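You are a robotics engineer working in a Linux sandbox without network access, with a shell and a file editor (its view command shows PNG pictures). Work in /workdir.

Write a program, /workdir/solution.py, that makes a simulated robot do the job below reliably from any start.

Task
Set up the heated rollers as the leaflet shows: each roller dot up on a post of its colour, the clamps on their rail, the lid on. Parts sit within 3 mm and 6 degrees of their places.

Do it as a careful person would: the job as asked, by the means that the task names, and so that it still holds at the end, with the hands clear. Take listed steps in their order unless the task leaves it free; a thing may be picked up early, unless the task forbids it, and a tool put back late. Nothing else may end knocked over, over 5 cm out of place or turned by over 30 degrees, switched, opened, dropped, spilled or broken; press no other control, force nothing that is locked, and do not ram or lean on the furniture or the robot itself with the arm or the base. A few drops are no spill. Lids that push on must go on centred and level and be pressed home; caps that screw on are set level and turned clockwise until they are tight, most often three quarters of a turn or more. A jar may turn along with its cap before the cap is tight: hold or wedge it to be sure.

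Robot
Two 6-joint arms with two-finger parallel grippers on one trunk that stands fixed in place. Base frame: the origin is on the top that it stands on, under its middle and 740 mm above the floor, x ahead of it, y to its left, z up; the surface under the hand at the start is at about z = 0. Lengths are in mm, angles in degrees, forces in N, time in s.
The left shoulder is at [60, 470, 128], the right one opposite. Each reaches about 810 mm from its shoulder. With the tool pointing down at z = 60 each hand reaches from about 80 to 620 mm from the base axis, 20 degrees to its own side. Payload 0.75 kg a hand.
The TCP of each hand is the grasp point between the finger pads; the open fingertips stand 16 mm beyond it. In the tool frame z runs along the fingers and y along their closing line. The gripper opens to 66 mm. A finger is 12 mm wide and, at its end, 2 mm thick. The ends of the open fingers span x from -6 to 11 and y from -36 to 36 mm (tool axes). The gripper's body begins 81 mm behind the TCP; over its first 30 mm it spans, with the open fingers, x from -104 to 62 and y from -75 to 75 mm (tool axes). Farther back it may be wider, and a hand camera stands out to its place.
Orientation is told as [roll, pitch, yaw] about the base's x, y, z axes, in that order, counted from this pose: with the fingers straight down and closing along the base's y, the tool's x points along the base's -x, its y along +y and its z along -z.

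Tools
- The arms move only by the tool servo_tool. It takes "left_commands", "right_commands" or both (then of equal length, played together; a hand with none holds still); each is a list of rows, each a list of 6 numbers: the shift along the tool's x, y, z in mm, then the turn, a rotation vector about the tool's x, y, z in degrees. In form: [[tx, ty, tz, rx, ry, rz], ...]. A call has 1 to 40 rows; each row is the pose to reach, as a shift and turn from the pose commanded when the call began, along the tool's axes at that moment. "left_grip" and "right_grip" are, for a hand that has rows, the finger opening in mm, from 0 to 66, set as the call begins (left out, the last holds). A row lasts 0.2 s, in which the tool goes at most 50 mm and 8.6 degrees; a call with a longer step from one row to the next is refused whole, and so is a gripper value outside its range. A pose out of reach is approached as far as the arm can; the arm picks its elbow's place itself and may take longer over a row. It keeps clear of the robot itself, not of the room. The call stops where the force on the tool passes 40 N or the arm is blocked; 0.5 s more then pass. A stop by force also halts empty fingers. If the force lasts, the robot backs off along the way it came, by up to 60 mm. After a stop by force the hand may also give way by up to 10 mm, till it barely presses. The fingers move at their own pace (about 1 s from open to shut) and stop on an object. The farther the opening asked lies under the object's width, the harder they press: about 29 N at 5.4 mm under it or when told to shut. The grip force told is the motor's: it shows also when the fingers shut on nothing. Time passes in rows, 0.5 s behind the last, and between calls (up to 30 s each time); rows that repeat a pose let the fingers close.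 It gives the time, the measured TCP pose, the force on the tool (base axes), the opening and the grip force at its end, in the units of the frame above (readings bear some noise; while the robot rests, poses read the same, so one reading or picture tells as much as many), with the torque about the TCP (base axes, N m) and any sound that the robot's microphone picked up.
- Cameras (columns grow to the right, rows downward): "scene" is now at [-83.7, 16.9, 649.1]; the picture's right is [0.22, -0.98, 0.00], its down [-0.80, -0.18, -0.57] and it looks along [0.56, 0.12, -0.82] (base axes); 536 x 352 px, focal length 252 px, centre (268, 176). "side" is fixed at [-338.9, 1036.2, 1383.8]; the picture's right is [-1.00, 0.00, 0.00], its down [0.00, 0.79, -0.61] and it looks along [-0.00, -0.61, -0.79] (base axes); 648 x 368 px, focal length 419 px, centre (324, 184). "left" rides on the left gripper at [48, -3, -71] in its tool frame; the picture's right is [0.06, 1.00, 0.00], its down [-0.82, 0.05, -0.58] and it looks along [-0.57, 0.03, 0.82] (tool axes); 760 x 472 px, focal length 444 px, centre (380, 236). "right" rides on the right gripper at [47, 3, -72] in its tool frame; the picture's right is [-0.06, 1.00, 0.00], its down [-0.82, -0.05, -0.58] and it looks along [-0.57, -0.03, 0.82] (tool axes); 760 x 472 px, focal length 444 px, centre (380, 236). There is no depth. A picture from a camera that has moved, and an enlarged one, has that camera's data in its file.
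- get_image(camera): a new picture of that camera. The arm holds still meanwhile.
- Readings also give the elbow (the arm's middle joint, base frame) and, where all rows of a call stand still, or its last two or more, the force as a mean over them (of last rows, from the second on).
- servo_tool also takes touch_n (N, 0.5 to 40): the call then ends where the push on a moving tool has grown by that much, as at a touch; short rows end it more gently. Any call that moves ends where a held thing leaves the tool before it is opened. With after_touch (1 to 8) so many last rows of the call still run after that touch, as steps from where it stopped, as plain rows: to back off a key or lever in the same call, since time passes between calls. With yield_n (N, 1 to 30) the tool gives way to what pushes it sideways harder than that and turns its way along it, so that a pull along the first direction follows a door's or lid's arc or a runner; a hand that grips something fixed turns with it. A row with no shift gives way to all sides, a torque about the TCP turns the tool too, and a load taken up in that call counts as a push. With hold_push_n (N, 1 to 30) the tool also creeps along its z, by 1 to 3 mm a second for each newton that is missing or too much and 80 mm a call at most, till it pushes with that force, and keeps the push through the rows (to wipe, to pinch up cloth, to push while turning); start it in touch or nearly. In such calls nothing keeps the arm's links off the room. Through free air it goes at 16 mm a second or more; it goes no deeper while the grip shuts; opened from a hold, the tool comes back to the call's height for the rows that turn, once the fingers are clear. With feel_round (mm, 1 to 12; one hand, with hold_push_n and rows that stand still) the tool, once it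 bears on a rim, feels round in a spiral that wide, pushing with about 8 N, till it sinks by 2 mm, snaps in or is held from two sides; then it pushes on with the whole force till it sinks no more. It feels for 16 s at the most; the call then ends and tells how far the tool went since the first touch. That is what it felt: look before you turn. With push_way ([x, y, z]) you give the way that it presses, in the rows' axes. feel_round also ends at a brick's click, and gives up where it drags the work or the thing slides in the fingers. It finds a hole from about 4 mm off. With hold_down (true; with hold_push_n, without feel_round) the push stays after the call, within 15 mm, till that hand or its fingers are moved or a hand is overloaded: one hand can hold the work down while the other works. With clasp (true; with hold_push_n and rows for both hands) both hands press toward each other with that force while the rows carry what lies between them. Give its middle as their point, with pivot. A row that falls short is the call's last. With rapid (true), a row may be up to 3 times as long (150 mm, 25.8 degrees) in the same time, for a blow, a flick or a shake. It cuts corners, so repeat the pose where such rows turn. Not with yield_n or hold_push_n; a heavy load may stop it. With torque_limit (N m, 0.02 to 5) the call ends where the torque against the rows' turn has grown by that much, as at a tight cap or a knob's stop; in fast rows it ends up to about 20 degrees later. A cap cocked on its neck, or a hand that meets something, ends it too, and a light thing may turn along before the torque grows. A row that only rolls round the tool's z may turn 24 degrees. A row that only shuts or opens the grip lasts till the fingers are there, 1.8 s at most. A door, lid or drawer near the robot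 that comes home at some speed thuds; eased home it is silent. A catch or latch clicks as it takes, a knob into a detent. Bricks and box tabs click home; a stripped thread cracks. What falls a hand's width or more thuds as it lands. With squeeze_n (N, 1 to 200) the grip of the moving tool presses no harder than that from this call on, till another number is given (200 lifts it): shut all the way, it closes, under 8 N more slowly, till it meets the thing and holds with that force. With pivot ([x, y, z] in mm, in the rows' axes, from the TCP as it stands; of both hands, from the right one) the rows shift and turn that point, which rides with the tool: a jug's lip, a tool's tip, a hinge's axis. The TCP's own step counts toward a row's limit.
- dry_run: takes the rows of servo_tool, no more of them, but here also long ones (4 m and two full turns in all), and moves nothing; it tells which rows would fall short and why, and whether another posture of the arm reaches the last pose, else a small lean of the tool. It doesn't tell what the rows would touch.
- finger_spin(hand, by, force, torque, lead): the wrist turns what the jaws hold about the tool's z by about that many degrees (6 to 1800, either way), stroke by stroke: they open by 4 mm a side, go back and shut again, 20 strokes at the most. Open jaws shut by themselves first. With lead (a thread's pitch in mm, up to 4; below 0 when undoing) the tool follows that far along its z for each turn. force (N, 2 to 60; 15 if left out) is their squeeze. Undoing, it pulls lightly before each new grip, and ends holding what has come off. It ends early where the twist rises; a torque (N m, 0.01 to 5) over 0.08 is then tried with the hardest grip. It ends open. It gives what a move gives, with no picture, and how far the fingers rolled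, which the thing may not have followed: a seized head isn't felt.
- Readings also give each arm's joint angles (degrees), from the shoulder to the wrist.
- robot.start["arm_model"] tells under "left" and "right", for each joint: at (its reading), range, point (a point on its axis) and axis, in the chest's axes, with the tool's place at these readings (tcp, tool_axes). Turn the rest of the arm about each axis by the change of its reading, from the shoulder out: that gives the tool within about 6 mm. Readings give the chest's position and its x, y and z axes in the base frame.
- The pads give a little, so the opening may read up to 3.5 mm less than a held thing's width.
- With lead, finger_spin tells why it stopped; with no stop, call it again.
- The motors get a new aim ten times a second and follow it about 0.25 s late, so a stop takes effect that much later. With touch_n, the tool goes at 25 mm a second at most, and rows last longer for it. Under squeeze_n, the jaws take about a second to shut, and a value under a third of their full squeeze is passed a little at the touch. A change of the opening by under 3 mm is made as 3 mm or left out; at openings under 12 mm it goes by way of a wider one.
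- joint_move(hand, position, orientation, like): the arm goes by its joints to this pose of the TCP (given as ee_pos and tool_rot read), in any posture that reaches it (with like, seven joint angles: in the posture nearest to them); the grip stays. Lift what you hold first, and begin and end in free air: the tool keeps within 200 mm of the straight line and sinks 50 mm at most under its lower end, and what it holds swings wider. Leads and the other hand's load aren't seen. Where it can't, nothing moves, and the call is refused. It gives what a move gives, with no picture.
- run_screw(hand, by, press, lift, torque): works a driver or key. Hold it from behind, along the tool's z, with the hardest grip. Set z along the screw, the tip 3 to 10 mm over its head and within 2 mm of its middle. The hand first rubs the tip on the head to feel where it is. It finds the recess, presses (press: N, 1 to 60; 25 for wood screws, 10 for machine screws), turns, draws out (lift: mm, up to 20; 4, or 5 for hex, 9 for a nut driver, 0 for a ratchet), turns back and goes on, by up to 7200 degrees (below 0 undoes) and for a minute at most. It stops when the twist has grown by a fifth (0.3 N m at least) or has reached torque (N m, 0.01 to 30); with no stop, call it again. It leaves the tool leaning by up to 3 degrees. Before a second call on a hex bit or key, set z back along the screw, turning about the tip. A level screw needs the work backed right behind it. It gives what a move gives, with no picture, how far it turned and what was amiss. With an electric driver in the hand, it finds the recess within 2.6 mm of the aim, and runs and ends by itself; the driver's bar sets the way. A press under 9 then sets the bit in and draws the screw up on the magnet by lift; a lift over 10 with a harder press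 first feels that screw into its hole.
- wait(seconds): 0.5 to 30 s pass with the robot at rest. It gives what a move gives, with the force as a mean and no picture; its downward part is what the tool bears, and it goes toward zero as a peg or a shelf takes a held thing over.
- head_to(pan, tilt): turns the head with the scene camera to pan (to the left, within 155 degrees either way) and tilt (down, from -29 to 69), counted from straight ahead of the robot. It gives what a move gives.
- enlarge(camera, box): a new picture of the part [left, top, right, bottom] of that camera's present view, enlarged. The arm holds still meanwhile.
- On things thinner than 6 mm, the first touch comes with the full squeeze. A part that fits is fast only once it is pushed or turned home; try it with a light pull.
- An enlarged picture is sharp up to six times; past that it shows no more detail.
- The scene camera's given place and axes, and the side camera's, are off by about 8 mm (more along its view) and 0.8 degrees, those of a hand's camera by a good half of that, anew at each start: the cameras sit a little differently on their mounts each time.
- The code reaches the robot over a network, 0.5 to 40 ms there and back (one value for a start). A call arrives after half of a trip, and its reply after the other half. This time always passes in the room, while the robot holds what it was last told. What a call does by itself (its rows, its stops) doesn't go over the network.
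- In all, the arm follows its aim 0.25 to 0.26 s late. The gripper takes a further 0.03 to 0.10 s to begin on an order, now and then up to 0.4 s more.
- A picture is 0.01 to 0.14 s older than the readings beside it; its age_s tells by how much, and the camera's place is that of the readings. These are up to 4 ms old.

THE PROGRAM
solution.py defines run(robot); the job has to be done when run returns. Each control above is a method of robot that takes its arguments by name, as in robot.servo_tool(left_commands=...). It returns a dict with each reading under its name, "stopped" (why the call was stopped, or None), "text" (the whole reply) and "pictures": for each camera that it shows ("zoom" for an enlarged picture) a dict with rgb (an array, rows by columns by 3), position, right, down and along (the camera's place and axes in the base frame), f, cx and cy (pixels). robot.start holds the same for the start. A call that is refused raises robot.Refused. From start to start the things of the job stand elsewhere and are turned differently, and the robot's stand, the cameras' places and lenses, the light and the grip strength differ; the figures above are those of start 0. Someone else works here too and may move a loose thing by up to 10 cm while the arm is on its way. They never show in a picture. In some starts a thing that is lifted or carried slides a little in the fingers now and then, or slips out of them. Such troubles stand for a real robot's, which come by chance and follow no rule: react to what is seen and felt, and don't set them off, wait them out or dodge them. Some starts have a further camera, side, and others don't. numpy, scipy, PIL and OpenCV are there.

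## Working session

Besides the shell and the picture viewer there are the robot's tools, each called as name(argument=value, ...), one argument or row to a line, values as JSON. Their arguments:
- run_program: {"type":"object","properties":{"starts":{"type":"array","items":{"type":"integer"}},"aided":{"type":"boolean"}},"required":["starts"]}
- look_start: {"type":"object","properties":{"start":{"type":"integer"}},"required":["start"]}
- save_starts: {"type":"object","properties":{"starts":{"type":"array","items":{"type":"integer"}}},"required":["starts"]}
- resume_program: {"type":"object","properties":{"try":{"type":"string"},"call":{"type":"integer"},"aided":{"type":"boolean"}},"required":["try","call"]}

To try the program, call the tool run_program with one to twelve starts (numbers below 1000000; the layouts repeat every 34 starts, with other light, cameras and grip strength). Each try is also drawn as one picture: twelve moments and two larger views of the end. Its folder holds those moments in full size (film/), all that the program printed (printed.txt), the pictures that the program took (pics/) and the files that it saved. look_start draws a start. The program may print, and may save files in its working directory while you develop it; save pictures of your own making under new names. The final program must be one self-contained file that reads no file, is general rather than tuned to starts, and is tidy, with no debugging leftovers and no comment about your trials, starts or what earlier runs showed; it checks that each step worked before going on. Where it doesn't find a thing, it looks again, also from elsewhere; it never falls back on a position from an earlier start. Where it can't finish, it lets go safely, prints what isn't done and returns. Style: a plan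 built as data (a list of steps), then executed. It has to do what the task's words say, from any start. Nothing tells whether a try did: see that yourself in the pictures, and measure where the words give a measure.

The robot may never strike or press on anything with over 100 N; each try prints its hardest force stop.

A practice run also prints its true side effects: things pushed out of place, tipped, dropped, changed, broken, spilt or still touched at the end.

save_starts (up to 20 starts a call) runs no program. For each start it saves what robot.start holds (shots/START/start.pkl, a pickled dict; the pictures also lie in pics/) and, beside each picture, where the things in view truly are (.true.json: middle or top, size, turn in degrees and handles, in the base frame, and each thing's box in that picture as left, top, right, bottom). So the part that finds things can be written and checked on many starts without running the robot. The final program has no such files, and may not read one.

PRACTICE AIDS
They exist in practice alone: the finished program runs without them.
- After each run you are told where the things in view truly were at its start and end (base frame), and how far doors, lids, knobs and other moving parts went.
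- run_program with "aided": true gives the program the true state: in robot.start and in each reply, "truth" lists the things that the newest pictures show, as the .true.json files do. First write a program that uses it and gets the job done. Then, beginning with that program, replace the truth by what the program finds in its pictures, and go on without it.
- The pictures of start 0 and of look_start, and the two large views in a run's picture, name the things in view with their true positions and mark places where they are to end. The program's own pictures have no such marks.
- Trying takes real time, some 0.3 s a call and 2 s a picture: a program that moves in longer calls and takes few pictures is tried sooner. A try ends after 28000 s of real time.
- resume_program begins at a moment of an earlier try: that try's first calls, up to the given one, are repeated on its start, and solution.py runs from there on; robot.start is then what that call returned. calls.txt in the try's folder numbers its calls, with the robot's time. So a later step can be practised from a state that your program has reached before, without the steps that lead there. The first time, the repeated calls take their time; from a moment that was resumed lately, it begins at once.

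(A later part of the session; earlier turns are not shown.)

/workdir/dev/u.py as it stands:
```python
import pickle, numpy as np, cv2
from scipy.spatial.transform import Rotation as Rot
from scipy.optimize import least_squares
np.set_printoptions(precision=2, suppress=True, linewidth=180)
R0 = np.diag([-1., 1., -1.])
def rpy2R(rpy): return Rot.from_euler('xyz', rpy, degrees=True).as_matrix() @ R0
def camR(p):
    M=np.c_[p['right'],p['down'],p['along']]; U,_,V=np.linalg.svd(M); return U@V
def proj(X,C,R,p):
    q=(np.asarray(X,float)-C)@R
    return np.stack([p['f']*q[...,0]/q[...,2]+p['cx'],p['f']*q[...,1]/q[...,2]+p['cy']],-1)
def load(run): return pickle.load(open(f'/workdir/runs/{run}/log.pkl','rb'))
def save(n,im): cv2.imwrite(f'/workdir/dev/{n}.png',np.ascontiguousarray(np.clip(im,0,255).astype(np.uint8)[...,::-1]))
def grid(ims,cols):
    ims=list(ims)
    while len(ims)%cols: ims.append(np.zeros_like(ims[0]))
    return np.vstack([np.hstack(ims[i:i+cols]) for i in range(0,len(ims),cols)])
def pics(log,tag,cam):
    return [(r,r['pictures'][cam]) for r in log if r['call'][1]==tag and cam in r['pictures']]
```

run_program(
  starts=[20,21,22,23,24,25,26,27,28,29,30,31],
  aided=false,
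)

```text
start 20: the program ran to its end; ended at 766 s after 486 calls; force stops 0; side effects: none; picture: runs/036_start20/film.png
truly, at the start (base frame, mm): roller heater middle [272.0, 44.0, 47.0], turned -171.0 degrees; large purple hair roller middle [281.0, -185.0, 35.0], turned 90.0 degrees; large purple hair roller middle [397.0, -235.0, 35.0], turned 90.0 degrees; large purple hair roller middle [339.0, -285.0, 35.0], turned 90.0 degrees; large purple hair roller middle [455.0, -335.0, 35.0], turned 90.0 degrees; medium pink hair roller middle [455.0, -185.0, 35.0], turned 90.0 degrees; medium pink hair roller middle [339.0, -235.0, 35.0], turned 90.0 degrees; medium pink hair roller middle [397.0, -285.0, 35.0], turned 90.0 degrees; medium pink hair roller middle [228.0, -251.0, 31.0], turned 125.0 degrees; small teal hair roller middle [339.0, -185.0, 35.0], turned 90.0 degrees; small teal hair roller middle [455.0, -235.0, 35.0], turned 90.0 degrees; small teal hair roller middle [157.0, -387.0, 31.0], turned -49.0 degrees; small teal hair roller middle [397.0, -335.0, 35.0], turned 90.0 degrees; small teal hair roller middle [397.0, -185.0, 35.0], turned 90.0 degrees; yellow roller clamp middle [153.0, -240.0, 19.0], turned 131.0 degrees; yellow roller clamp middle [339.0, -383.0, 23.0], turned -15.0 degrees
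truly, at the end (base frame, mm): roller heater middle [273.0, 41.0, 47.0], turned -173.0 degrees; large purple hair roller middle [279.0, -3.0, 79.0], turned 83.0 degrees; large purple hair roller middle [226.0, -10.0, 79.0], turned 112.0 degrees; large purple hair roller middle [384.0, 11.0, 79.0], turned 116.0 degrees; large purple hair roller middle [331.0, 4.0, 79.0], turned 142.0 degrees; medium pink hair roller middle [379.0, 53.0, 79.0], turned 172.0 degrees; medium pink hair roller middle [326.0, 46.0, 79.0], turned 127.0 degrees; medium pink hair roller middle [274.0, 39.0, 79.0], turned 127.0 degrees; medium pink hair roller middle [221.0, 32.0, 79.0], turned 133.0 degrees; small teal hair roller middle [377.0, 92.0, 79.0], turned -59.0 degrees; small teal hair roller middle [336.0, 87.0, 79.0], turned 128.0 degrees; small teal hair roller middle [211.0, 71.0, 79.0], turned -13.0 degrees; small teal hair roller middle [253.0, 77.0, 79.0], turned 170.0 degrees; small teal hair roller middle [294.0, 82.0, 79.0], turned 96.0 degrees; yellow roller clamp middle [166.0, 11.0, 67.0], turned 7.0 degrees; yellow roller clamp middle [159.0, 74.0, 67.0], turned 7.0 degrees
Trouble: a clamp part has gone from before the fingers
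Trouble: the clamp part has turned in the fingers
The rollers, the clamps and the lid are in place.

start 21: the program ran to its end; ended at 868 s after 539 calls; force stops 0; side effects: none; picture: runs/036_start21/film.png
truly, at the start (base frame, mm): roller heater middle [320.0, 91.0, 47.0], turned 35.0 degrees; large purple hair roller middle [281.0, -185.0, 35.0], turned 90.0 degrees; large purple hair roller middle [397.0, -235.0, 35.0], turned 90.0 degrees; large purple hair roller middle [339.0, -285.0, 35.0], turned 90.0 degrees; large purple hair roller middle [455.0, -335.0, 35.0], turned 90.0 degrees; medium pink hair roller middle [455.0, -185.0, 35.0], turned 90.0 degrees; medium pink hair roller middle [339.0, -235.0, 35.0], turned 90.0 degrees; medium pink hair roller middle [397.0, -285.0, 35.0], turned 90.0 degrees; medium pink hair roller middle [126.0, -198.0, 31.0], turned -14.0 degrees; small teal hair roller middle [339.0, -185.0, 35.0], turned 90.0 degrees; small teal hair roller middle [455.0, -235.0, 35.0], turned 90.0 degrees; small teal hair roller middle [182.0, -262.0, 31.0], turned 179.0 degrees; small teal hair roller middle [397.0, -335.0, 35.0], turned 90.0 degrees; small teal hair roller middle [397.0, -185.0, 35.0], turned 90.0 degrees; yellow roller clamp middle [215.0, -291.0, 19.0], turned 2.0 degrees; yellow roller clamp middle [339.0, -383.0, 23.0], turned -15.0 degrees
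truly, at the end (base frame, mm): roller heater middle [320.0, 92.0, 47.0], turned 35.0 degrees; large purple hair roller middle [295.0, 128.0, 79.0], turned 80.0 degrees; large purple hair roller middle [339.0, 158.0, 79.0], turned 154.0 degrees; large purple hair roller middle [209.0, 67.0, 79.0], turned 147.0 degrees; large purple hair roller middle [252.0, 98.0, 79.0], turned 139.0 degrees; medium pink hair roller middle [276.0, 64.0, 79.0], turned 121.0 degrees; medium pink hair roller middle [232.0, 33.0, 79.0], turned 123.0 degrees; medium pink hair roller middle [320.0, 94.0, 79.0], turned 152.0 degrees; medium pink hair roller middle [363.0, 123.0, 79.0], turned 18.0 degrees; small teal hair roller middle [286.0, 22.0, 79.0], turned 109.0 degrees; small teal hair roller middle [321.0, 46.0, 79.0], turned 125.0 degrees; small teal hair roller middle [389.0, 93.0, 79.0], turned -12.0 degrees; small teal hair roller middle [355.0, 69.0, 79.0], turned 94.0 degrees; small teal hair roller middle [252.0, -2.0, 79.0], turned 124.0 degrees; yellow roller clamp middle [384.0, 192.0, 67.0], turned 35.0 degrees; yellow roller clamp middle [437.0, 117.0, 67.0], turned 35.0 degrees
Trouble: the heater does not show where it was
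Trouble: a clamp part has gone from before the fingers
The rollers, the clamps and the lid are in place.

start 22: the program ran to its end; ended at 650 s after 431 calls; force stops 0; side effects: none; picture: runs/036_start22/film.png
truly, at the start (base frame, mm): roller heater middle [338.0, 34.0, 47.0], turned 170.0 degrees; large purple hair roller middle [281.0, -185.0, 35.0], turned 90.0 degrees; large purple hair roller middle [397.0, -235.0, 35.0], turned 90.0 degrees; large purple hair roller middle [339.0, -285.0, 35.0], turned 90.0 degrees; large purple hair roller middle [455.0, -335.0, 35.0], turned 90.0 degrees; medium pink hair roller middle [455.0, -185.0, 35.0], turned 90.0 degrees; medium pink hair roller middle [339.0, -235.0, 35.0], turned 90.0 degrees; medium pink hair roller middle [397.0, -285.0, 35.0], turned 90.0 degrees; medium pink hair roller middle [145.0, -366.0, 31.0], turned 157.0 degrees; small teal hair roller middle [339.0, -185.0, 35.0], turned 90.0 degrees; small teal hair roller middle [455.0, -235.0, 35.0], turned 90.0 degrees; small teal hair roller middle [282.0, -246.0, 35.0], turned -140.0 degrees; small teal hair roller middle [397.0, -335.0, 35.0], turned 90.0 degrees; small teal hair roller middle [397.0, -185.0, 35.0], turned 90.0 degrees; yellow roller clamp middle [120.0, -206.0, 19.0], turned 128.0 degrees; yellow roller clamp middle [339.0, -383.0, 23.0], turned -15.0 degrees
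truly, at the end (base frame, mm): roller heater middle [338.0, 35.0, 47.0], turned 170.0 degrees; large purple hair roller middle [331.0, -9.0, 79.0], turned 94.0 degrees; large purple hair roller middle [383.0, -17.0, 79.0], turned 110.0 degrees; large purple hair roller middle [278.0, 1.0, 79.0], turned 86.0 degrees; large purple hair roller middle [436.0, -27.0, 79.0], turned 125.0 degrees; medium pink hair roller middle [443.0, 15.0, 79.0], turned 154.0 degrees; medium pink hair roller middle [390.0, 24.0, 79.0], turned 108.0 degrees; medium pink hair roller middle [338.0, 33.0, 79.0], turned 126.0 degrees; medium pink hair roller middle [285.0, 42.0, 79.0], turned -137.0 degrees; small teal hair roller middle [371.0, 68.0, 79.0], turned 99.0 degrees; small teal hair roller middle [453.0, 54.0, 79.0], turned 121.0 degrees; small teal hair roller middle [289.0, 82.0, 79.0], turned -150.0 degrees; small teal hair roller middle [330.0, 75.0, 79.0], turned 154.0 degrees; small teal hair roller middle [413.0, 61.0, 79.0], turned 110.0 degrees; yellow roller clamp middle [222.0, 7.0, 67.0], turned 170.0 degrees; yellow roller clamp middle [240.0, 100.0, 67.0], turned -10.0 degrees
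Trouble: a purple part has slipped out of the fingers
The rollers, the clamps and the lid are in place.

start 23: the program ran to its end; ended at 886 s after 556 calls; force stops 0; side effects: none; picture: runs/036_start23/film.png
truly, at the start (base frame, mm): roller heater middle [334.0, 109.0, 47.0], turned -146.0 degrees; large purple hair roller middle [281.0, -185.0, 35.0], turned 90.0 degrees; large purple hair roller middle [397.0, -235.0, 35.0], turned 90.0 degrees; large purple hair roller middle [339.0, -285.0, 35.0], turned 90.0 degrees; large purple hair roller middle [455.0, -335.0, 35.0], turned 90.0 degrees; medium pink hair roller middle [455.0, -185.0, 35.0], turned 90.0 degrees; medium pink hair roller middle [339.0, -235.0, 35.0], turned 90.0 degrees; medium pink hair roller middle [397.0, -285.0, 35.0], turned 90.0 degrees; medium pink hair roller middle [172.0, -290.0, 31.0], turned -139.0 degrees; small teal hair roller middle [339.0, -185.0, 35.0], turned 90.0 degrees; small teal hair roller middle [455.0, -235.0, 35.0], turned 90.0 degrees; small teal hair roller middle [206.0, -413.0, 31.0], turned -24.0 degrees; small teal hair roller middle [397.0, -335.0, 35.0], turned 90.0 degrees; small teal hair roller middle [397.0, -185.0, 35.0], turned 90.0 degrees; yellow roller clamp middle [273.0, -382.0, 23.0], turned -121.0 degrees; yellow roller clamp middle [339.0, -383.0, 23.0], turned -15.0 degrees
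truly, at the end (base frame, mm): roller heater middle [334.0, 109.0, 47.0], turned -146.0 degrees; large purple hair roller middle [446.0, 132.0, 79.0], turned 111.0 degrees; large purple hair roller middle [314.0, 44.0, 79.0], turned 95.0 degrees; large purple hair roller middle [358.0, 73.0, 79.0], turned 109.0 degrees; large purple hair roller middle [402.0, 103.0, 79.0], turned 169.0 degrees; medium pink hair roller middle [291.0, 78.0, 79.0], turned 137.0 degrees; medium pink hair roller middle [379.0, 137.0, 79.0], turned 153.0 degrees; medium pink hair roller middle [423.0, 167.0, 79.0], turned 172.0 degrees; medium pink hair roller middle [335.0, 107.0, 79.0], turned 75.0 degrees; small teal hair roller middle [403.0, 203.0, 79.0], turned 154.0 degrees; small teal hair roller middle [369.0, 179.0, 79.0], turned 156.0 degrees; small teal hair roller middle [265.0, 109.0, 79.0], turned -125.0 degrees; small teal hair roller middle [300.0, 132.0, 79.0], turned 138.0 degrees; small teal hair roller middle [334.0, 156.0, 79.0], turned 138.0 degrees; yellow roller clamp middle [252.0, 37.0, 67.0], turned 34.0 degrees; yellow roller clamp middle [234.0, 62.0, 67.0], turned 34.0 degrees
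Trouble: the heater does not show where it was
The rollers, the clamps and the lid are in place.

start 24: the program ran to its end; ended at 620 s after 415 calls; force stops 0; side effects: none; picture: runs/036_start24/film.png
truly, at the start (base frame, mm): roller heater middle [329.0, 24.0, 47.0], turned -83.0 degrees; large purple hair roller middle [281.0, -185.0, 35.0], turned 90.0 degrees; large purple hair roller middle [397.0, -235.0, 35.0], turned 90.0 degrees; large purple hair roller middle [339.0, -285.0, 35.0], turned 90.0 degrees; large purple hair roller middle [455.0, -335.0, 35.0], turned 90.0 degrees; medium pink hair roller middle [455.0, -185.0, 35.0], turned 90.0 degrees; medium pink hair roller middle [339.0, -235.0, 35.0], turned 90.0 degrees; medium pink hair roller middle [397.0, -285.0, 35.0], turned 90.0 degrees; medium pink hair roller middle [201.0, -211.0, 31.0], turned -29.0 degrees; small teal hair roller middle [339.0, -185.0, 35.0], turned 90.0 degrees; small teal hair roller middle [455.0, -235.0, 35.0], turned 90.0 degrees; small teal hair roller middle [231.0, -283.0, 31.0], turned -89.0 degrees; small teal hair roller middle [397.0, -335.0, 35.0], turned 90.0 degrees; small teal hair roller middle [397.0, -185.0, 35.0], turned 90.0 degrees; yellow roller clamp middle [208.0, -410.0, 19.0], turned -7.0 degrees; yellow roller clamp middle [339.0, -383.0, 23.0], turned -15.0 degrees
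truly, at the end (base frame, mm): roller heater middle [329.0, 24.0, 47.0], turned -83.0 degrees; large purple hair roller middle [359.0, 135.0, 79.0], turned 127.0 degrees; large purple hair roller middle [378.0, -24.0, 79.0], turned 94.0 degrees; large purple hair roller middle [372.0, 29.0, 79.0], turned 112.0 degrees; large purple hair roller middle [366.0, 82.0, 79.0], turned 114.0 degrees; medium pink hair roller middle [317.0, 129.0, 79.0], turned 140.0 degrees; medium pink hair roller middle [325.0, 77.0, 79.0], turned 96.0 degrees; medium pink hair roller middle [331.0, 24.0, 79.0], turned 112.0 degrees; medium pink hair roller middle [337.0, -29.0, 79.0], turned -52.0 degrees; small teal hair roller middle [282.0, 87.0, 79.0], turned 95.0 degrees; small teal hair roller middle [277.0, 128.0, 79.0], turned 113.0 degrees; small teal hair roller middle [298.0, -37.0, 79.0], turned -128.0 degrees; small teal hair roller middle [293.0, 5.0, 79.0], turned 127.0 degrees; small teal hair roller middle [288.0, 46.0, 79.0], turned 107.0 degrees; yellow roller clamp middle [389.0, -79.0, 67.0], turned 96.0 degrees; yellow roller clamp middle [295.0, -90.0, 67.0], turned -83.0 degrees
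The rollers, the clamps and the lid are in place.

start 25: the program ran to its end; ended at 639 s after 434 calls; force stops 0; side effects: none; picture: runs/036_start25/film.png
truly, at the start (base frame, mm): roller heater middle [271.0, 5.0, 47.0], turned -155.0 degrees; large purple hair roller middle [281.0, -185.0, 35.0], turned 90.0 degrees; large purple hair roller middle [397.0, -235.0, 35.0], turned 90.0 degrees; large purple hair roller middle [339.0, -285.0, 35.0], turned 90.0 degrees; large purple hair roller middle [455.0, -335.0, 35.0], turned 90.0 degrees; medium pink hair roller middle [455.0, -185.0, 35.0], turned 90.0 degrees; medium pink hair roller middle [339.0, -235.0, 35.0], turned 90.0 degrees; medium pink hair roller middle [397.0, -285.0, 35.0], turned 90.0 degrees; medium pink hair roller middle [184.0, -300.0, 31.0], turned -129.0 degrees; small teal hair roller middle [339.0, -185.0, 35.0], turned 90.0 degrees; small teal hair roller middle [455.0, -235.0, 35.0], turned 90.0 degrees; small teal hair roller middle [281.0, -363.0, 35.0], turned 167.0 degrees; small teal hair roller middle [397.0, -335.0, 35.0], turned 90.0 degrees; small teal hair roller middle [397.0, -185.0, 35.0], turned 90.0 degrees; yellow roller clamp middle [253.0, -421.0, 21.0], turned 57.0 degrees; yellow roller clamp middle [339.0, -383.0, 23.0], turned -15.0 degrees
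truly, at the end (base frame, mm): roller heater middle [271.0, 5.0, 47.0], turned -155.0 degrees; large purple hair roller middle [290.0, -35.0, 79.0], turned 102.0 degrees; large purple hair roller middle [241.0, -57.0, 79.0], turned 114.0 degrees; large purple hair roller middle [386.0, 9.0, 79.0], turned 115.0 degrees; large purple hair roller middle [338.0, -13.0, 79.0], turned 130.0 degrees; medium pink hair roller middle [272.0, 4.0, 79.0], turned 116.0 degrees; medium pink hair roller middle [368.0, 48.0, 79.0], turned 128.0 degrees; medium pink hair roller middle [320.0, 25.0, 79.0], turned 145.0 degrees; medium pink hair roller middle [224.0, -18.0, 79.0], turned -44.0 degrees; small teal hair roller middle [279.0, 50.0, 79.0], turned 113.0 degrees; small teal hair roller middle [317.0, 68.0, 79.0], turned 130.0 degrees; small teal hair roller middle [356.0, 86.0, 79.0], turned 57.0 degrees; small teal hair roller middle [204.0, 15.0, 79.0], turned 145.0 degrees; small teal hair roller middle [241.0, 34.0, 79.0], turned 156.0 degrees; yellow roller clamp middle [153.0, 3.0, 67.0], turned -155.0 degrees; yellow roller clamp middle [166.0, -27.0, 67.0], turned 25.0 degrees
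The rollers, the clamps and the lid are in place.

start 26: the program ran to its end; ended at 661 s after 434 calls; force stops 0; side effects: none; picture: runs/036_start26/film.png
truly, at the start (base frame, mm): roller heater middle [272.0, 70.0, 47.0], turned 156.0 degrees; large purple hair roller middle [281.0, -185.0, 35.0], turned 90.0 degrees; large purple hair roller middle [397.0, -235.0, 35.0], turned 90.0 degrees; large purple hair roller middle [339.0, -285.0, 35.0], turned 90.0 degrees; large purple hair roller middle [455.0, -335.0, 35.0], turned 90.0 degrees; medium pink hair roller middle [455.0, -185.0, 35.0], turned 90.0 degrees; medium pink hair roller middle [339.0, -235.0, 35.0], turned 90.0 degrees; medium pink hair roller middle [397.0, -285.0, 35.0], turned 90.0 degrees; medium pink hair roller middle [142.0, -196.0, 31.0], turned -120.0 degrees; small teal hair roller middle [339.0, -185.0, 35.0], turned 90.0 degrees; small teal hair roller middle [455.0, -235.0, 35.0], turned 90.0 degrees; small teal hair roller middle [261.0, -231.0, 35.0], turned 54.0 degrees; small teal hair roller middle [397.0, -335.0, 35.0], turned 90.0 degrees; small teal hair roller middle [397.0, -185.0, 35.0], turned 90.0 degrees; yellow roller clamp middle [171.0, -394.0, 19.0], turned 116.0 degrees; yellow roller clamp middle [339.0, -383.0, 23.0], turned -15.0 degrees
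truly, at the end (base frame, mm): roller heater middle [272.0, 70.0, 47.0], turned 156.0 degrees; large purple hair roller middle [254.0, 29.0, 79.0], turned 79.0 degrees; large purple hair roller middle [206.0, 52.0, 79.0], turned 110.0 degrees; large purple hair roller middle [350.0, -13.0, 79.0], turned 112.0 degrees; large purple hair roller middle [302.0, 9.0, 79.0], turned 110.0 degrees; medium pink hair roller middle [319.0, 47.0, 79.0], turned 110.0 degrees; medium pink hair roller middle [368.0, 25.0, 79.0], turned 109.0 degrees; medium pink hair roller middle [271.0, 68.0, 79.0], turned 140.0 degrees; medium pink hair roller middle [223.0, 89.0, 79.0], turned -54.0 degrees; small teal hair roller middle [312.0, 94.0, 79.0], turned 127.0 degrees; small teal hair roller middle [388.0, 60.0, 79.0], turned 126.0 degrees; small teal hair roller middle [235.0, 128.0, 79.0], turned 14.0 degrees; small teal hair roller middle [274.0, 111.0, 79.0], turned 171.0 degrees; small teal hair roller middle [350.0, 77.0, 79.0], turned 96.0 degrees; yellow roller clamp middle [153.0, 73.0, 67.0], turned -24.0 degrees; yellow roller clamp middle [178.0, 129.0, 67.0], turned -24.0 degrees
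The rollers, the clamps and the lid are in place.

start 27: the program ran to its end; ended at 757 s after 497 calls; force stops 0; side effects: none; picture: runs/036_start27/film.png
truly, at the start (base frame, mm): roller heater middle [309.0, 15.0, 47.0], turned 1.0 degrees; large purple hair roller middle [281.0, -185.0, 35.0], turned 90.0 degrees; large purple hair roller middle [397.0, -235.0, 35.0], turned 90.0 degrees; large purple hair roller middle [339.0, -285.0, 35.0], turned 90.0 degrees; large purple hair roller middle [455.0, -335.0, 35.0], turned 90.0 degrees; medium pink hair roller middle [455.0, -185.0, 35.0], turned 90.0 degrees; medium pink hair roller middle [339.0, -235.0, 35.0], turned 90.0 degrees; medium pink hair roller middle [397.0, -285.0, 35.0], turned 90.0 degrees; medium pink hair roller middle [260.0, -310.0, 35.0], turned -175.0 degrees; small teal hair roller middle [339.0, -185.0, 35.0], turned 90.0 degrees; small teal hair roller middle [455.0, -235.0, 35.0], turned 90.0 degrees; small teal hair roller middle [184.0, -220.0, 31.0], turned -60.0 degrees; small teal hair roller middle [397.0, -335.0, 35.0], turned 90.0 degrees; small teal hair roller middle [397.0, -185.0, 35.0], turned 90.0 degrees; yellow roller clamp middle [238.0, -384.0, 21.0], turned -18.0 degrees; yellow roller clamp middle [339.0, -383.0, 23.0], turned -15.0 degrees
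truly, at the end (base frame, mm): roller heater middle [341.0, 66.0, 47.0], turned -8.0 degrees; large purple hair roller middle [295.0, 117.0, 79.0], turned 112.0 degrees; large purple hair roller middle [400.0, 102.0, 79.0], turned 83.0 degrees; large purple hair roller middle [347.0, 110.0, 79.0], turned 113.0 degrees; large purple hair roller middle [243.0, 124.0, 79.0], turned 113.0 degrees; medium pink hair roller middle [289.0, 75.0, 79.0], turned 107.0 degrees; medium pink hair roller middle [237.0, 82.0, 79.0], turned 112.0 degrees; medium pink hair roller middle [342.0, 68.0, 79.0], turned 113.0 degrees; medium pink hair roller middle [394.0, 60.0, 79.0], turned 164.0 degrees; small teal hair roller middle [268.0, 38.0, 79.0], turned 127.0 degrees; small teal hair roller middle [227.0, 43.0, 79.0], turned 138.0 degrees; small teal hair roller middle [393.0, 20.0, 79.0], turned 43.0 degrees; small teal hair roller middle [351.0, 26.0, 79.0], turned 147.0 degrees; small teal hair roller middle [310.0, 32.0, 79.0], turned 122.0 degrees; yellow roller clamp middle [443.0, 6.0, 67.0], turned -8.0 degrees; yellow roller clamp middle [451.0, 66.0, 67.0], turned 172.0 degrees
Trouble: the right camera does not make out the heater
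The rollers, the clamps and the lid are in place.

start 28: the program ran to its end; ended at 655 s after 479 calls; force stops 0; side effects: none; picture: runs/036_start28/film.png
truly, at the start (base frame, mm): roller heater middle [338.0, -19.0, 47.0], turned -161.0 degrees; large purple hair roller middle [281.0, -185.0, 35.0], turned 90.0 degrees; large purple hair roller middle [397.0, -235.0, 35.0], turned 90.0 degrees; large purple hair roller middle [339.0, -285.0, 35.0], turned 90.0 degrees; large purple hair roller middle [455.0, -335.0, 35.0], turned 90.0 degrees; medium pink hair roller middle [455.0, -185.0, 35.0], turned 90.0 degrees; medium pink hair roller middle [339.0, -235.0, 35.0], turned 90.0 degrees; medium pink hair roller middle [397.0, -285.0, 35.0], turned 90.0 degrees; medium pink hair roller middle [155.0, -352.0, 31.0], turned 73.0 degrees; small teal hair roller middle [339.0, -185.0, 35.0], turned 90.0 degrees; small teal hair roller middle [455.0, -235.0, 35.0], turned 90.0 degrees; small teal hair roller middle [88.0, -237.0, 31.0], turned 168.0 degrees; small teal hair roller middle [397.0, -335.0, 35.0], turned 90.0 degrees; small teal hair roller middle [397.0, -185.0, 35.0], turned 90.0 degrees; yellow roller clamp middle [168.0, -213.0, 19.0], turned 36.0 degrees; yellow roller clamp middle [339.0, -383.0, 23.0], turned -15.0 degrees
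truly, at the end (base frame, mm): roller heater middle [338.0, -19.0, 47.0], turned -161.0 degrees; large purple hair roller middle [352.0, -60.0, 79.0], turned 79.0 degrees; large purple hair roller middle [302.0, -78.0, 79.0], turned 108.0 degrees; large purple hair roller middle [452.0, -26.0, 79.0], turned 109.0 degrees; large purple hair roller middle [402.0, -43.0, 79.0], turned 123.0 degrees; medium pink hair roller middle [338.0, -21.0, 79.0], turned 138.0 degrees; medium pink hair roller middle [388.0, -4.0, 79.0], turned 139.0 degrees; medium pink hair roller middle [439.0, 13.0, 79.0], turned -25.0 degrees; medium pink hair roller middle [288.0, -38.0, 79.0], turned 166.0 degrees; small teal hair roller middle [390.0, 39.0, 79.0], turned 105.0 degrees; small teal hair roller middle [429.0, 52.0, 79.0], turned 139.0 degrees; small teal hair roller middle [272.0, -2.0, 79.0], turned -113.0 degrees; small teal hair roller middle [311.0, 12.0, 79.0], turned 169.0 degrees; small teal hair roller middle [350.0, 25.0, 79.0], turned 108.0 degrees; yellow roller clamp middle [220.0, -9.0, 67.0], turned -161.0 degrees; yellow roller clamp middle [230.0, -39.0, 67.0], turned 19.0 degrees
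Trouble: the clamp part has turned in the fingers
Trouble: no way is free from a lid part to its place
Trouble: no way is free from a lid part to its place
Trouble: no way is free from a lid part to its place
Trouble: no way is free from a lid part to its place
Trouble: no way is free from a lid part to its place
Trouble: no way is free from a lid part to its place
Trouble: no way is free from a lid part to its place
Not in place: lid.

start 29: the program ran to its end; ended at 748 s after 512 calls; force stops 0; side effects: none; picture: runs/036_start29/film.png
truly, at the start (base frame, mm): roller heater middle [346.0, 87.0, 47.0], turned -96.0 degrees; large purple hair roller middle [281.0, -185.0, 35.0], turned 90.0 degrees; large purple hair roller middle [397.0, -235.0, 35.0], turned 90.0 degrees; large purple hair roller middle [339.0, -285.0, 35.0], turned 90.0 degrees; large purple hair roller middle [455.0, -335.0, 35.0], turned 90.0 degrees; medium pink hair roller middle [455.0, -185.0, 35.0], turned 90.0 degrees; medium pink hair roller middle [339.0, -235.0, 35.0], turned 90.0 degrees; medium pink hair roller middle [397.0, -285.0, 35.0], turned 90.0 degrees; medium pink hair roller middle [168.0, -236.0, 31.0], turned 46.0 degrees; small teal hair roller middle [339.0, -185.0, 35.0], turned 90.0 degrees; small teal hair roller middle [455.0, -235.0, 35.0], turned 90.0 degrees; small teal hair roller middle [260.0, -295.0, 35.0], turned 123.0 degrees; small teal hair roller middle [397.0, -335.0, 35.0], turned 90.0 degrees; small teal hair roller middle [397.0, -185.0, 35.0], turned 90.0 degrees; yellow roller clamp middle [140.0, -366.0, 19.0], turned 55.0 degrees; yellow roller clamp middle [339.0, -383.0, 23.0], turned -15.0 degrees
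truly, at the end (base frame, mm): roller heater middle [345.0, 89.0, 47.0], turned -97.0 degrees; large purple hair roller middle [402.0, 188.0, 79.0], turned 113.0 degrees; large purple hair roller middle [395.0, 136.0, 79.0], turned 143.0 degrees; large purple hair roller middle [381.0, 30.0, 79.0], turned 114.0 degrees; large purple hair roller middle [389.0, 83.0, 79.0], turned 113.0 degrees; medium pink hair roller middle [347.0, 88.0, 79.0], turned 68.0 degrees; medium pink hair roller middle [353.0, 141.0, 79.0], turned 159.0 degrees; medium pink hair roller middle [361.0, 193.0, 79.0], turned 174.0 degrees; medium pink hair roller middle [341.0, 35.0, 79.0], turned 114.0 degrees; small teal hair roller middle [322.0, 202.0, 79.0], turned 142.0 degrees; small teal hair roller middle [316.0, 161.0, 79.0], turned 105.0 degrees; small teal hair roller middle [300.0, 37.0, 79.0], turned -139.0 degrees; small teal hair roller middle [305.0, 78.0, 79.0], turned 131.0 degrees; small teal hair roller middle [311.0, 120.0, 79.0], turned 95.0 degrees; yellow roller clamp middle [140.0, -366.0, 19.0], turned 55.0 degrees; yellow roller clamp middle [286.0, -13.0, 67.0], turned -97.0 degrees
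Trouble: a teal roller is not where it was
Trouble: a clamp part has gone from before the fingers
Trouble: no way is free from a clamp part to its place
Trouble: no way is free from a clamp part to its place
Trouble: no way is free from a clamp part to its place
Trouble: no way is free from a clamp part to its place
Trouble: no way is free from a clamp part to its place
Trouble: no way is free from a clamp part to its place
Trouble: no way is free from a clamp part to its place
Not in place: clamp, lid.

start 30: the program ran to its end; ended at 602 s after 412 calls; force stops 0; side effects: none; picture: runs/036_start30/film.png
truly, at the start (base frame, mm): roller heater middle [348.0, 25.0, 47.0], turned -90.0 degrees; large purple hair roller middle [281.0, -185.0, 35.0], turned 90.0 degrees; large purple hair roller middle [397.0, -235.0, 35.0], turned 90.0 degrees; large purple hair roller middle [339.0, -285.0, 35.0], turned 90.0 degrees; large purple hair roller middle [455.0, -335.0, 35.0], turned 90.0 degrees; medium pink hair roller middle [455.0, -185.0, 35.0], turned 90.0 degrees; medium pink hair roller middle [339.0, -235.0, 35.0], turned 90.0 degrees; medium pink hair roller middle [397.0, -285.0, 35.0], turned 90.0 degrees; medium pink hair roller middle [281.0, -293.0, 35.0], turned 69.0 degrees; small teal hair roller middle [339.0, -185.0, 35.0], turned 90.0 degrees; small teal hair roller middle [455.0, -235.0, 35.0], turned 90.0 degrees; small teal hair roller middle [212.0, -415.0, 31.0], turned 91.0 degrees; small teal hair roller middle [397.0, -335.0, 35.0], turned 90.0 degrees; small teal hair roller middle [397.0, -185.0, 35.0], turned 90.0 degrees; yellow roller clamp middle [199.0, -271.0, 19.0], turned 66.0 degrees; yellow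 roller clamp middle [339.0, -383.0, 23.0], turned -15.0 degrees
truly, at the end (base frame, mm): roller heater middle [348.0, 25.0, 47.0], turned -90.0 degrees; large purple hair roller middle [392.0, 131.0, 79.0], turned 120.0 degrees; large purple hair roller middle [392.0, -28.0, 79.0], turned 103.0 degrees; large purple hair roller middle [392.0, 25.0, 79.0], turned 120.0 degrees; large purple hair roller middle [392.0, 78.0, 79.0], turned 104.0 degrees; medium pink hair roller middle [350.0, 131.0, 79.0], turned 134.0 degrees; medium pink hair roller middle [350.0, 79.0, 79.0], turned 119.0 degrees; medium pink hair roller middle [350.0, 25.0, 79.0], turned 105.0 degrees; medium pink hair roller middle [350.0, -28.0, 79.0], turned 54.0 degrees; small teal hair roller middle [310.0, 93.0, 79.0], turned 114.0 degrees; small teal hair roller middle [310.0, 135.0, 79.0], turned 134.0 degrees; small teal hair roller middle [310.0, -32.0, 79.0], turned 90.0 degrees; small teal hair roller middle [310.0, 52.0, 79.0], turned 134.0 degrees; small teal hair roller middle [310.0, 10.0, 79.0], turned 103.0 degrees; yellow roller clamp middle [395.0, -84.0, 67.0], turned -90.0 degrees; yellow roller clamp middle [302.0, -83.0, 67.0], turned -90.0 degrees
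Trouble: a purple roller is not where it was
The rollers, the clamps and the lid are in place.

start 31: the program ran to its end; ended at 841 s after 518 calls; force stops 0; side effects: none; picture: runs/036_start31/film.png
truly, at the start (base frame, mm): roller heater middle [348.0, 84.0, 47.0], turned 174.0 degrees; large purple hair roller middle [281.0, -185.0, 35.0], turned 90.0 degrees; large purple hair roller middle [397.0, -235.0, 35.0], turned 90.0 degrees; large purple hair roller middle [339.0, -285.0, 35.0], turned 90.0 degrees; large purple hair roller middle [455.0, -335.0, 35.0], turned 90.0 degrees; medium pink hair roller middle [455.0, -185.0, 35.0], turned 90.0 degrees; medium pink hair roller middle [339.0, -235.0, 35.0], turned 90.0 degrees; medium pink hair roller middle [397.0, -285.0, 35.0], turned 90.0 degrees; medium pink hair roller middle [215.0, -226.0, 31.0], turned 12.0 degrees; small teal hair roller middle [339.0, -185.0, 35.0], turned 90.0 degrees; small teal hair roller middle [455.0, -235.0, 35.0], turned 90.0 degrees; small teal hair roller middle [283.0, -355.0, 35.0], turned -107.0 degrees; small teal hair roller middle [397.0, -335.0, 35.0], turned 90.0 degrees; small teal hair roller middle [397.0, -185.0, 35.0], turned 90.0 degrees; yellow roller clamp middle [106.0, -211.0, 19.0], turned -31.0 degrees; yellow roller clamp middle [339.0, -383.0, 23.0], turned -15.0 degrees
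truly, at the end (base frame, mm): roller heater middle [348.0, 84.0, 47.0], turned 174.0 degrees; large purple hair roller middle [343.0, 40.0, 79.0], turned 99.0 degrees; large purple hair roller middle [291.0, 45.0, 79.0], turned 99.0 degrees; large purple hair roller middle [397.0, 36.0, 79.0], turned 115.0 degrees; large purple hair roller middle [449.0, 31.0, 79.0], turned 129.0 degrees; medium pink hair roller middle [400.0, 78.0, 79.0], turned 145.0 degrees; medium pink hair roller middle [348.0, 82.0, 79.0], turned 147.0 degrees; medium pink hair roller middle [453.0, 72.0, 79.0], turned 161.0 degrees; medium pink hair roller middle [295.0, 88.0, 79.0], turned -38.0 degrees; small teal hair roller middle [419.0, 116.0, 79.0], turned 99.0 degrees; small teal hair roller middle [461.0, 112.0, 79.0], turned 161.0 degrees; small teal hair roller middle [378.0, 120.0, 79.0], turned -38.0 degrees; small teal hair roller middle [294.0, 128.0, 79.0], turned 161.0 degrees; small teal hair roller middle [336.0, 123.0, 79.0], turned 144.0 degrees; yellow roller clamp middle [235.0, 50.0, 67.0], turned 175.0 degrees; yellow roller clamp middle [241.0, 111.0, 67.0], turned -5.0 degrees
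Trouble: a clamp part has gone from before the fingers
The rollers, the clamps and the lid are in place.
```

View /workdir/runs/036_start28/film.png

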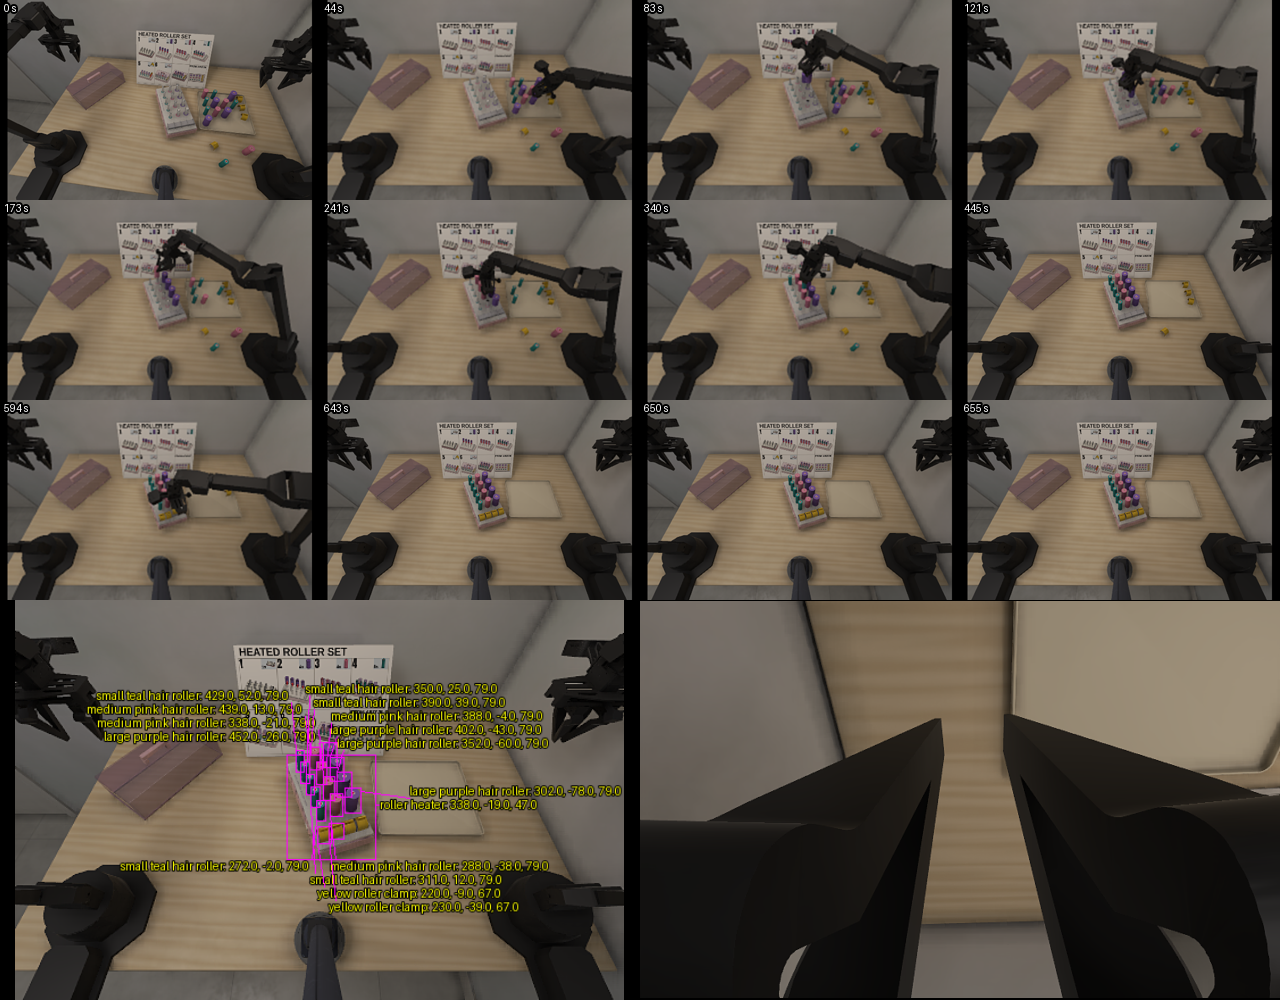

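```bash
cd /workdir/dev; cat rp2.py; cat v.py; cat dbg.py; cat sh.sh; ls ../runs/036_start28/pics | tail -30
```

```text
# replays a run up to a call and hands over the job
import sys,glob,pickle,os,cv2,numpy as np,types
class Stop(BaseException): pass
def replay(name,upto,hook=None):
    d='/workdir/runs/'+name
    log=pickle.load(open(d+'/log.pkl','rb'))[0]
    files=[f for f in sorted(glob.glob(d+'/pics/*.png'),key=lambda f:int(f.split('/')[-1].split('_')[0])) if not f.split('/')[-1].startswith('000')]
    class R:
        class Refused(Exception): pass
        start=pickle.load(open('/workdir/shots/%s/start.pkl'%name.split('start')[-1],'rb'))
        n=0; k=0
        def __getattr__(s,a):
            def f(**kw):
                if s.n>=upto: raise Stop
                nm,_,r=log[s.n]; assert nm==a,(s.n,nm,a); s.n+=1
                if r['pictures']:
                    r=dict(r,pictures={c:dict(p,rgb=cv2.imread(files[s.k])[...,::-1].copy()) for c,p in r['pictures'].items()}); s.k+=1
                return r
            return f
    src=open(d+'/solution.py').read().split('# ======== development wrapper')[0]
    m=types.ModuleType('sol0'); sys.modules['sol0']=m; G=m.__dict__; exec(src,G)
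    jobs=[]; init=G['Job'].__init__
    def new(s,r): jobs.append(s); init(s,r)
    G['Job'].__init__=new; G['print']=lambda *a:None
    robot=R()
    if hook: hook(m,robot)
    try: G['run'](robot)
    except Stop: pass
    return m,jobs[0]
from sol import *
from u import save,grid
import pickle,glob,sys,json
np.set_printoptions(precision=1, suppress=True, linewidth=200)
class Run:
    def __init__(s,name):
        s.dir=glob.glob(f'/workdir/runs/{name}')[0]; s.log,s.fits=pickle.load(open(s.dir+'/log.pkl','rb'))[:2]
        files=[f for f in sorted(glob.glob(s.dir+'/pics/*.png'),key=lambda f:int(f.split('/')[-1].split('_')[0])) if not f.split('/')[-1].startswith('000')]
        calls=[i+1 for i,(n,k,r) in enumerate(s.log) if r['pictures']]
        assert len(files)==len(calls),(len(files),len(calls))
        s.file=dict(zip(calls,files)); s.gain={}
    def pic(s,n):
        cam,p=list(s.log[n-1][2]['pictures'].items())[0]
        return cam,dict(p,rgb=cv2.imread(s.file[n])[...,::-1].copy())
    def view(s,n,camera=None):
        cam,p=s.pic(n); cam='scene' if cam=='zoom' else cam
        if cam not in s.gain:
            j=json.load(open(f'{s.dir}/pics/000_{cam}.json')); j={k.lower():v for k,v in j.items()}
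            st=[dict(q,rgb=None) for q in [p]][0]
            s0=pickle.load(open(s.dir+'/gain.pkl','rb')) if glob.glob(s.dir+'/gain.pkl') else None
            if s0 and cam in s0: s.gain[cam]=s0[cam]
            else:
                s.gain[cam]=white_balance(pickle.load(open('/workdir/shots/%s/start.pkl'%s.dir.split('start')[-1],'rb'))['pictures'][cam])
        return View(p,camera_pose(p) if camera is None else camera,s.gain[cam])
    def fit(s,n,k=0):
        _,kind,T0,T1,cams=[f for f in s.fits if f[0]==n][k]
        return s.view(n,cams[0][0]),kind,T0,T1
def show(v,kind,Ts,half=None,size=380):
    T=Ts[-1]
    if half: v=v.crop(apply(T,MIDDLES[kind]),half)
    sc=size/v.size[1]
    im=cv2.resize(np.clip(v.rgb*1.2,0,255).astype(np.uint8),None,fx=sc,fy=sc,interpolation=cv2.INTER_CUBIC)
    for T,col in zip(Ts[::-1],((255,255,255),(0,80,255))):
        pts,n=outline(v,SHAPES[kind],T,4)
        for q in v.project(apply(T,pts)): cv2.circle(im,tuple(np.round(q*sc-.5).astype(int)),1,col,-1)
    for e in shape_edges(v,kind,Ts[-1],3): cv2.circle(im,tuple(np.round(e[3:5]*sc-.5).astype(int)),1,(255,0,0),-1)
    return im[:size,:size] if half else im
if __name__=='__main__':
    r=Run(sys.argv[1]); half=float(sys.argv[2]); ims=[]
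    for n in map(int,sys.argv[3:]):
        if any(f[0]==n for f in r.fits):
            v,kind,T0,T1=r.fit(n); ims.append(show(v,kind,[T0,T1],half))
        else:
            v=r.view(n); ims.append(cv2.resize(np.clip(v.rgb*1.2,0,255).astype(np.uint8),None,fx=380/v.size[1],fy=380/v.size[1]))
        cv2.putText(ims[-1],str(n),(5,20),0,.6,(255,255,0),2)
    w=max(i.shape[1] for i in ims); ims=[np.pad(i,((0,380-i.shape[0]),(0,w-i.shape[1]),(0,0))) for i in ims]
    save('g',grid(ims,min(len(ims),4 if half else 3)))


# ======== development wrapper
import pickle, time, sys, traceback, os
np.set_printoptions(precision=1, suppress=True, linewidth=200)
LOG = open('trace.txt', 'w')
class Rec:
    def __init__(s, robot): s.r=robot; s.start=robot.start; s.Refused=robot.Refused; s.log=[]; s.n=0; s.last=robot.start
    def __getattr__(s,n):
        def f(**k):
            r=getattr(s.r,n)(**k); s.n+=1
            if 'time_s' in r: s.last=r
            s.log.append((n,k,dict(r,pictures={c:{a:b for a,b in p.items() if a!='rgb'} for c,p in r.get('pictures',{}).items()})))
            if 'sound' in r.get('text','').lower() or 'heard' in r.get('text','').lower(): say('SOUND',[l for l in r['text'].split('\n') if 'ound' in l or 'heard' in l])
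            if 'leant' in r.get('text',''): say('LEANT',[l for l in r['text'].split('\n') if 'leant' in l]); print('LEANT')
            return r
        return f
REC=None; FITS=[]
def say(*a): print('[%d %.0fs]'%(REC.n,REC.last['time_s']),*a,file=LOG,flush=True)
def hook(owner,name,after=None,before=None):
    old=getattr(owner,name) if owner else globals()[name]
    def new(*a,**k):
        if before: before(*a,**k)
        r=old(*a,**k)
        if after: after(r,*a,**k)
        return r
    if owner: setattr(owner,name,new)
    else: globals()[name]=new
def lean(T): return float(angle_between(T[:3,2],-UP))
hook(Arm,'glide',lambda r,a,*p,**k: say('   glide',a.name[0],'z%.0f'%p[-1][2,3],'miss',a.miss(p[-1]),'rot',turn_of(a.tool()@inv(p[-1]))/DEG,'F',np.array(REC.last[a.name+'_force'])))
hook(Arm,'grip',lambda r,a,o: say('   grip',o,'->',a.opening,REC.last[a.name+'_grasp_force']))
hook(Job,'travel',lambda r,j,a,g: say('  travel',a.name[0],g[:3,3],'lean %.0f'%lean(g),'q',np.round(a.q/DEG),'miss',a.miss(g)))
def _look(r,w,a):
    v,found,marks=r
    e=[np.linalg.norm(v.project(w.landmark(o))-m.pixel) for o,m in found.items()] or [0]
    say('  look',a.name[0],'marks',len(marks),'found',len(found),'heater',len(set(found)&set(w.landmarks(True))),'res %.1f/%.1f'%(np.median(e),max(e)),'jit',w.belief['jitter'],'H',w.belief['heater'])
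hook(World,'look',_look)
def _fit(r,view,kind,T,frame,sigma,reaches=None):
    d=inv(frame)@r[0]@inv(T)@frame
    say('  fit',kind,'agree',r[1],'d',d[:3,3],turn_of(d)/DEG,'at',apply(r[0],MIDDLES[kind]))
    FITS.append((REC.n,kind,T,r[0],[(v.camera,v.f,v.centre,v.size) for v in [view]]))
QUIET=[False]
def _fit2(r,*a):
    if QUIET[0] is False: _fit(r,*a)
    else: QUIET[0].append((r,a))
hook(None,'fit_shape',_fit2)
_mh=Job.measure_held
def _measure(j,arm):
    QUIET[0]=[]
    try: return _mh(j,arm)
    finally:
        fits,QUIET[0]=QUIET[0],False
        if fits:
            k=int(np.argmax([f[0][1]*(1.2 if i==0 else 1) for i,f in enumerate(fits)]))
            if k: say('  SLIP',SLIPS[k],'first',fits[0][0][1])
            _fit(fits[k][0],*fits[0][1])
Job.measure_held=_measure
hook(Arm,'feel',lambda r,a: say('   FEEL',[l[-22:] for l in REC.last['text'].split('\n') if 'first touch' in l],str(REC.last['stopped'])[30:90],a.tool()[:3,3],'F',np.array(REC.last[a.name+'_force'])))

hook(Planner,'choose_pick',lambda r,p,place,*a: say(' PICK',place,r[1].name[0],'at',p.world.where(r[0])[:3,3],'lean %.0f'%lean(r[3]),'w',r[2].width))
hook(Planner,'choose_put',lambda r,p,arm,place: say(' PUT',place,'home' if r[0] else 'table',r[1][:3,3],'lean %.0f'%lean(r[1])))
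hook(World,'survey',lambda r,w,*a,**k: say('SURVEY H',w.belief['heater'],'missing',{k:w.missing(k) for k in SHAPES if w.missing(k)},'scene',w.belief['scene'],[(t.kind,t.T[:3,3]) for t in w.things if t not in w.belief and not t.place]))
_init=Trouble.__init__
def _tr(s,*a): say('TROUBLE',*a); _init(s,*a)
Trouble.__init__=_tr
hook(None,'cover',lambda r,v,kind,*a: say('   cover %.2f'%r))
def _g(r,view,joint):
    rgb = cv2.blur(view.sample(view.project(joint[:, None] + np.arange(-5, 14, 0.5)[:, None] * UP)), (3, 1))
    pink = np.add(*chroma(rgb))
    beside = np.minimum(np.maximum.accumulate(pink, 1), np.maximum.accumulate(pink[:, ::-1], 1)[:, ::-1])
    say('  GAPES',r,np.where(rgb.max(-1).min(1) > 3,((beside - pink > 0.12) & (rgb.max(-1) > 40)).sum(1) / 2,-1)[::2],'depth %.2f'%np.median((beside-pink).max(1)))
def _p(path,p,arm,goal):
    room=clearance(arm.tool(path),p.balls(arm),p.world.solids())
    if room.min()<min(room[0]-3,room[-1]-3,15) or (arm.held and arm.held.kind=='lid'): say('  PATH room %.0f ends %.0f %.0f fold %.0f'%(room.min(),room[0],room[-1],path[:,2].min()/DEG))
hook(Planner,'path',_p)
hook(None,'gapes',_g)
hook(Arm,'relax',lambda r,a: say('   relax',a.tool()[:3,3],'F',np.array(REC.last[a.name+'_force'])))
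_att=Job.attempt
def _attempt(j,action):
    def act():
        try: action()
        except Trouble: raise
        except Exception: traceback.print_exc(file=LOG); raise
    return _att(j,act)
Job.attempt=_attempt
_print=print
def print(*a,**k):
    if 'file' in k: return _print(*a,**k)
    _print('[%d]'%REC.n,*[str(x).replace('Trouble: ','')[:110] for x in a])
_run=run
def run(robot):
    global REC
    REC=Rec(robot); t0=time.time()
    try: _run(REC)
    except Exception: traceback.print_exc(file=LOG); print('EXC',traceback.format_exc()[-120:])
    print('calls',REC.n,'sim %.0f real %.0f'%(REC.last['time_s'],time.time()-t0))
    pickle.dump((REC.log,FITS),open('log.pkl','wb')); LOG.close()
#!/bin/bash
awk -v a=$2 -v b=$3 '{n=substr($1,2)+0; if(n>=a&&n<=b) print}' /workdir/runs/$1/trace.txt | sed 's/  */ /g; s/\[ /[/g; s/ jit \[[^]]*\]//' | cut -c1-${4:-130}
509_zoom.json
509_zoom.png
511_scene.json
511_scene.png
512_zoom.json
512_zoom.png
513_zoom.json
513_zoom.png
514_zoom.json
514_zoom.png
515_zoom.json
515_zoom.png
516_zoom.json
516_zoom.png
517_zoom.json
517_zoom.png
519_scene.json
519_scene.png
520_zoom.json
520_zoom.png
521_zoom.json
521_zoom.png
522_zoom.json
522_zoom.png
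523_zoom.json
523_zoom.png
524_zoom.json
524_zoom.png
525_zoom.json
525_zoom.png
```

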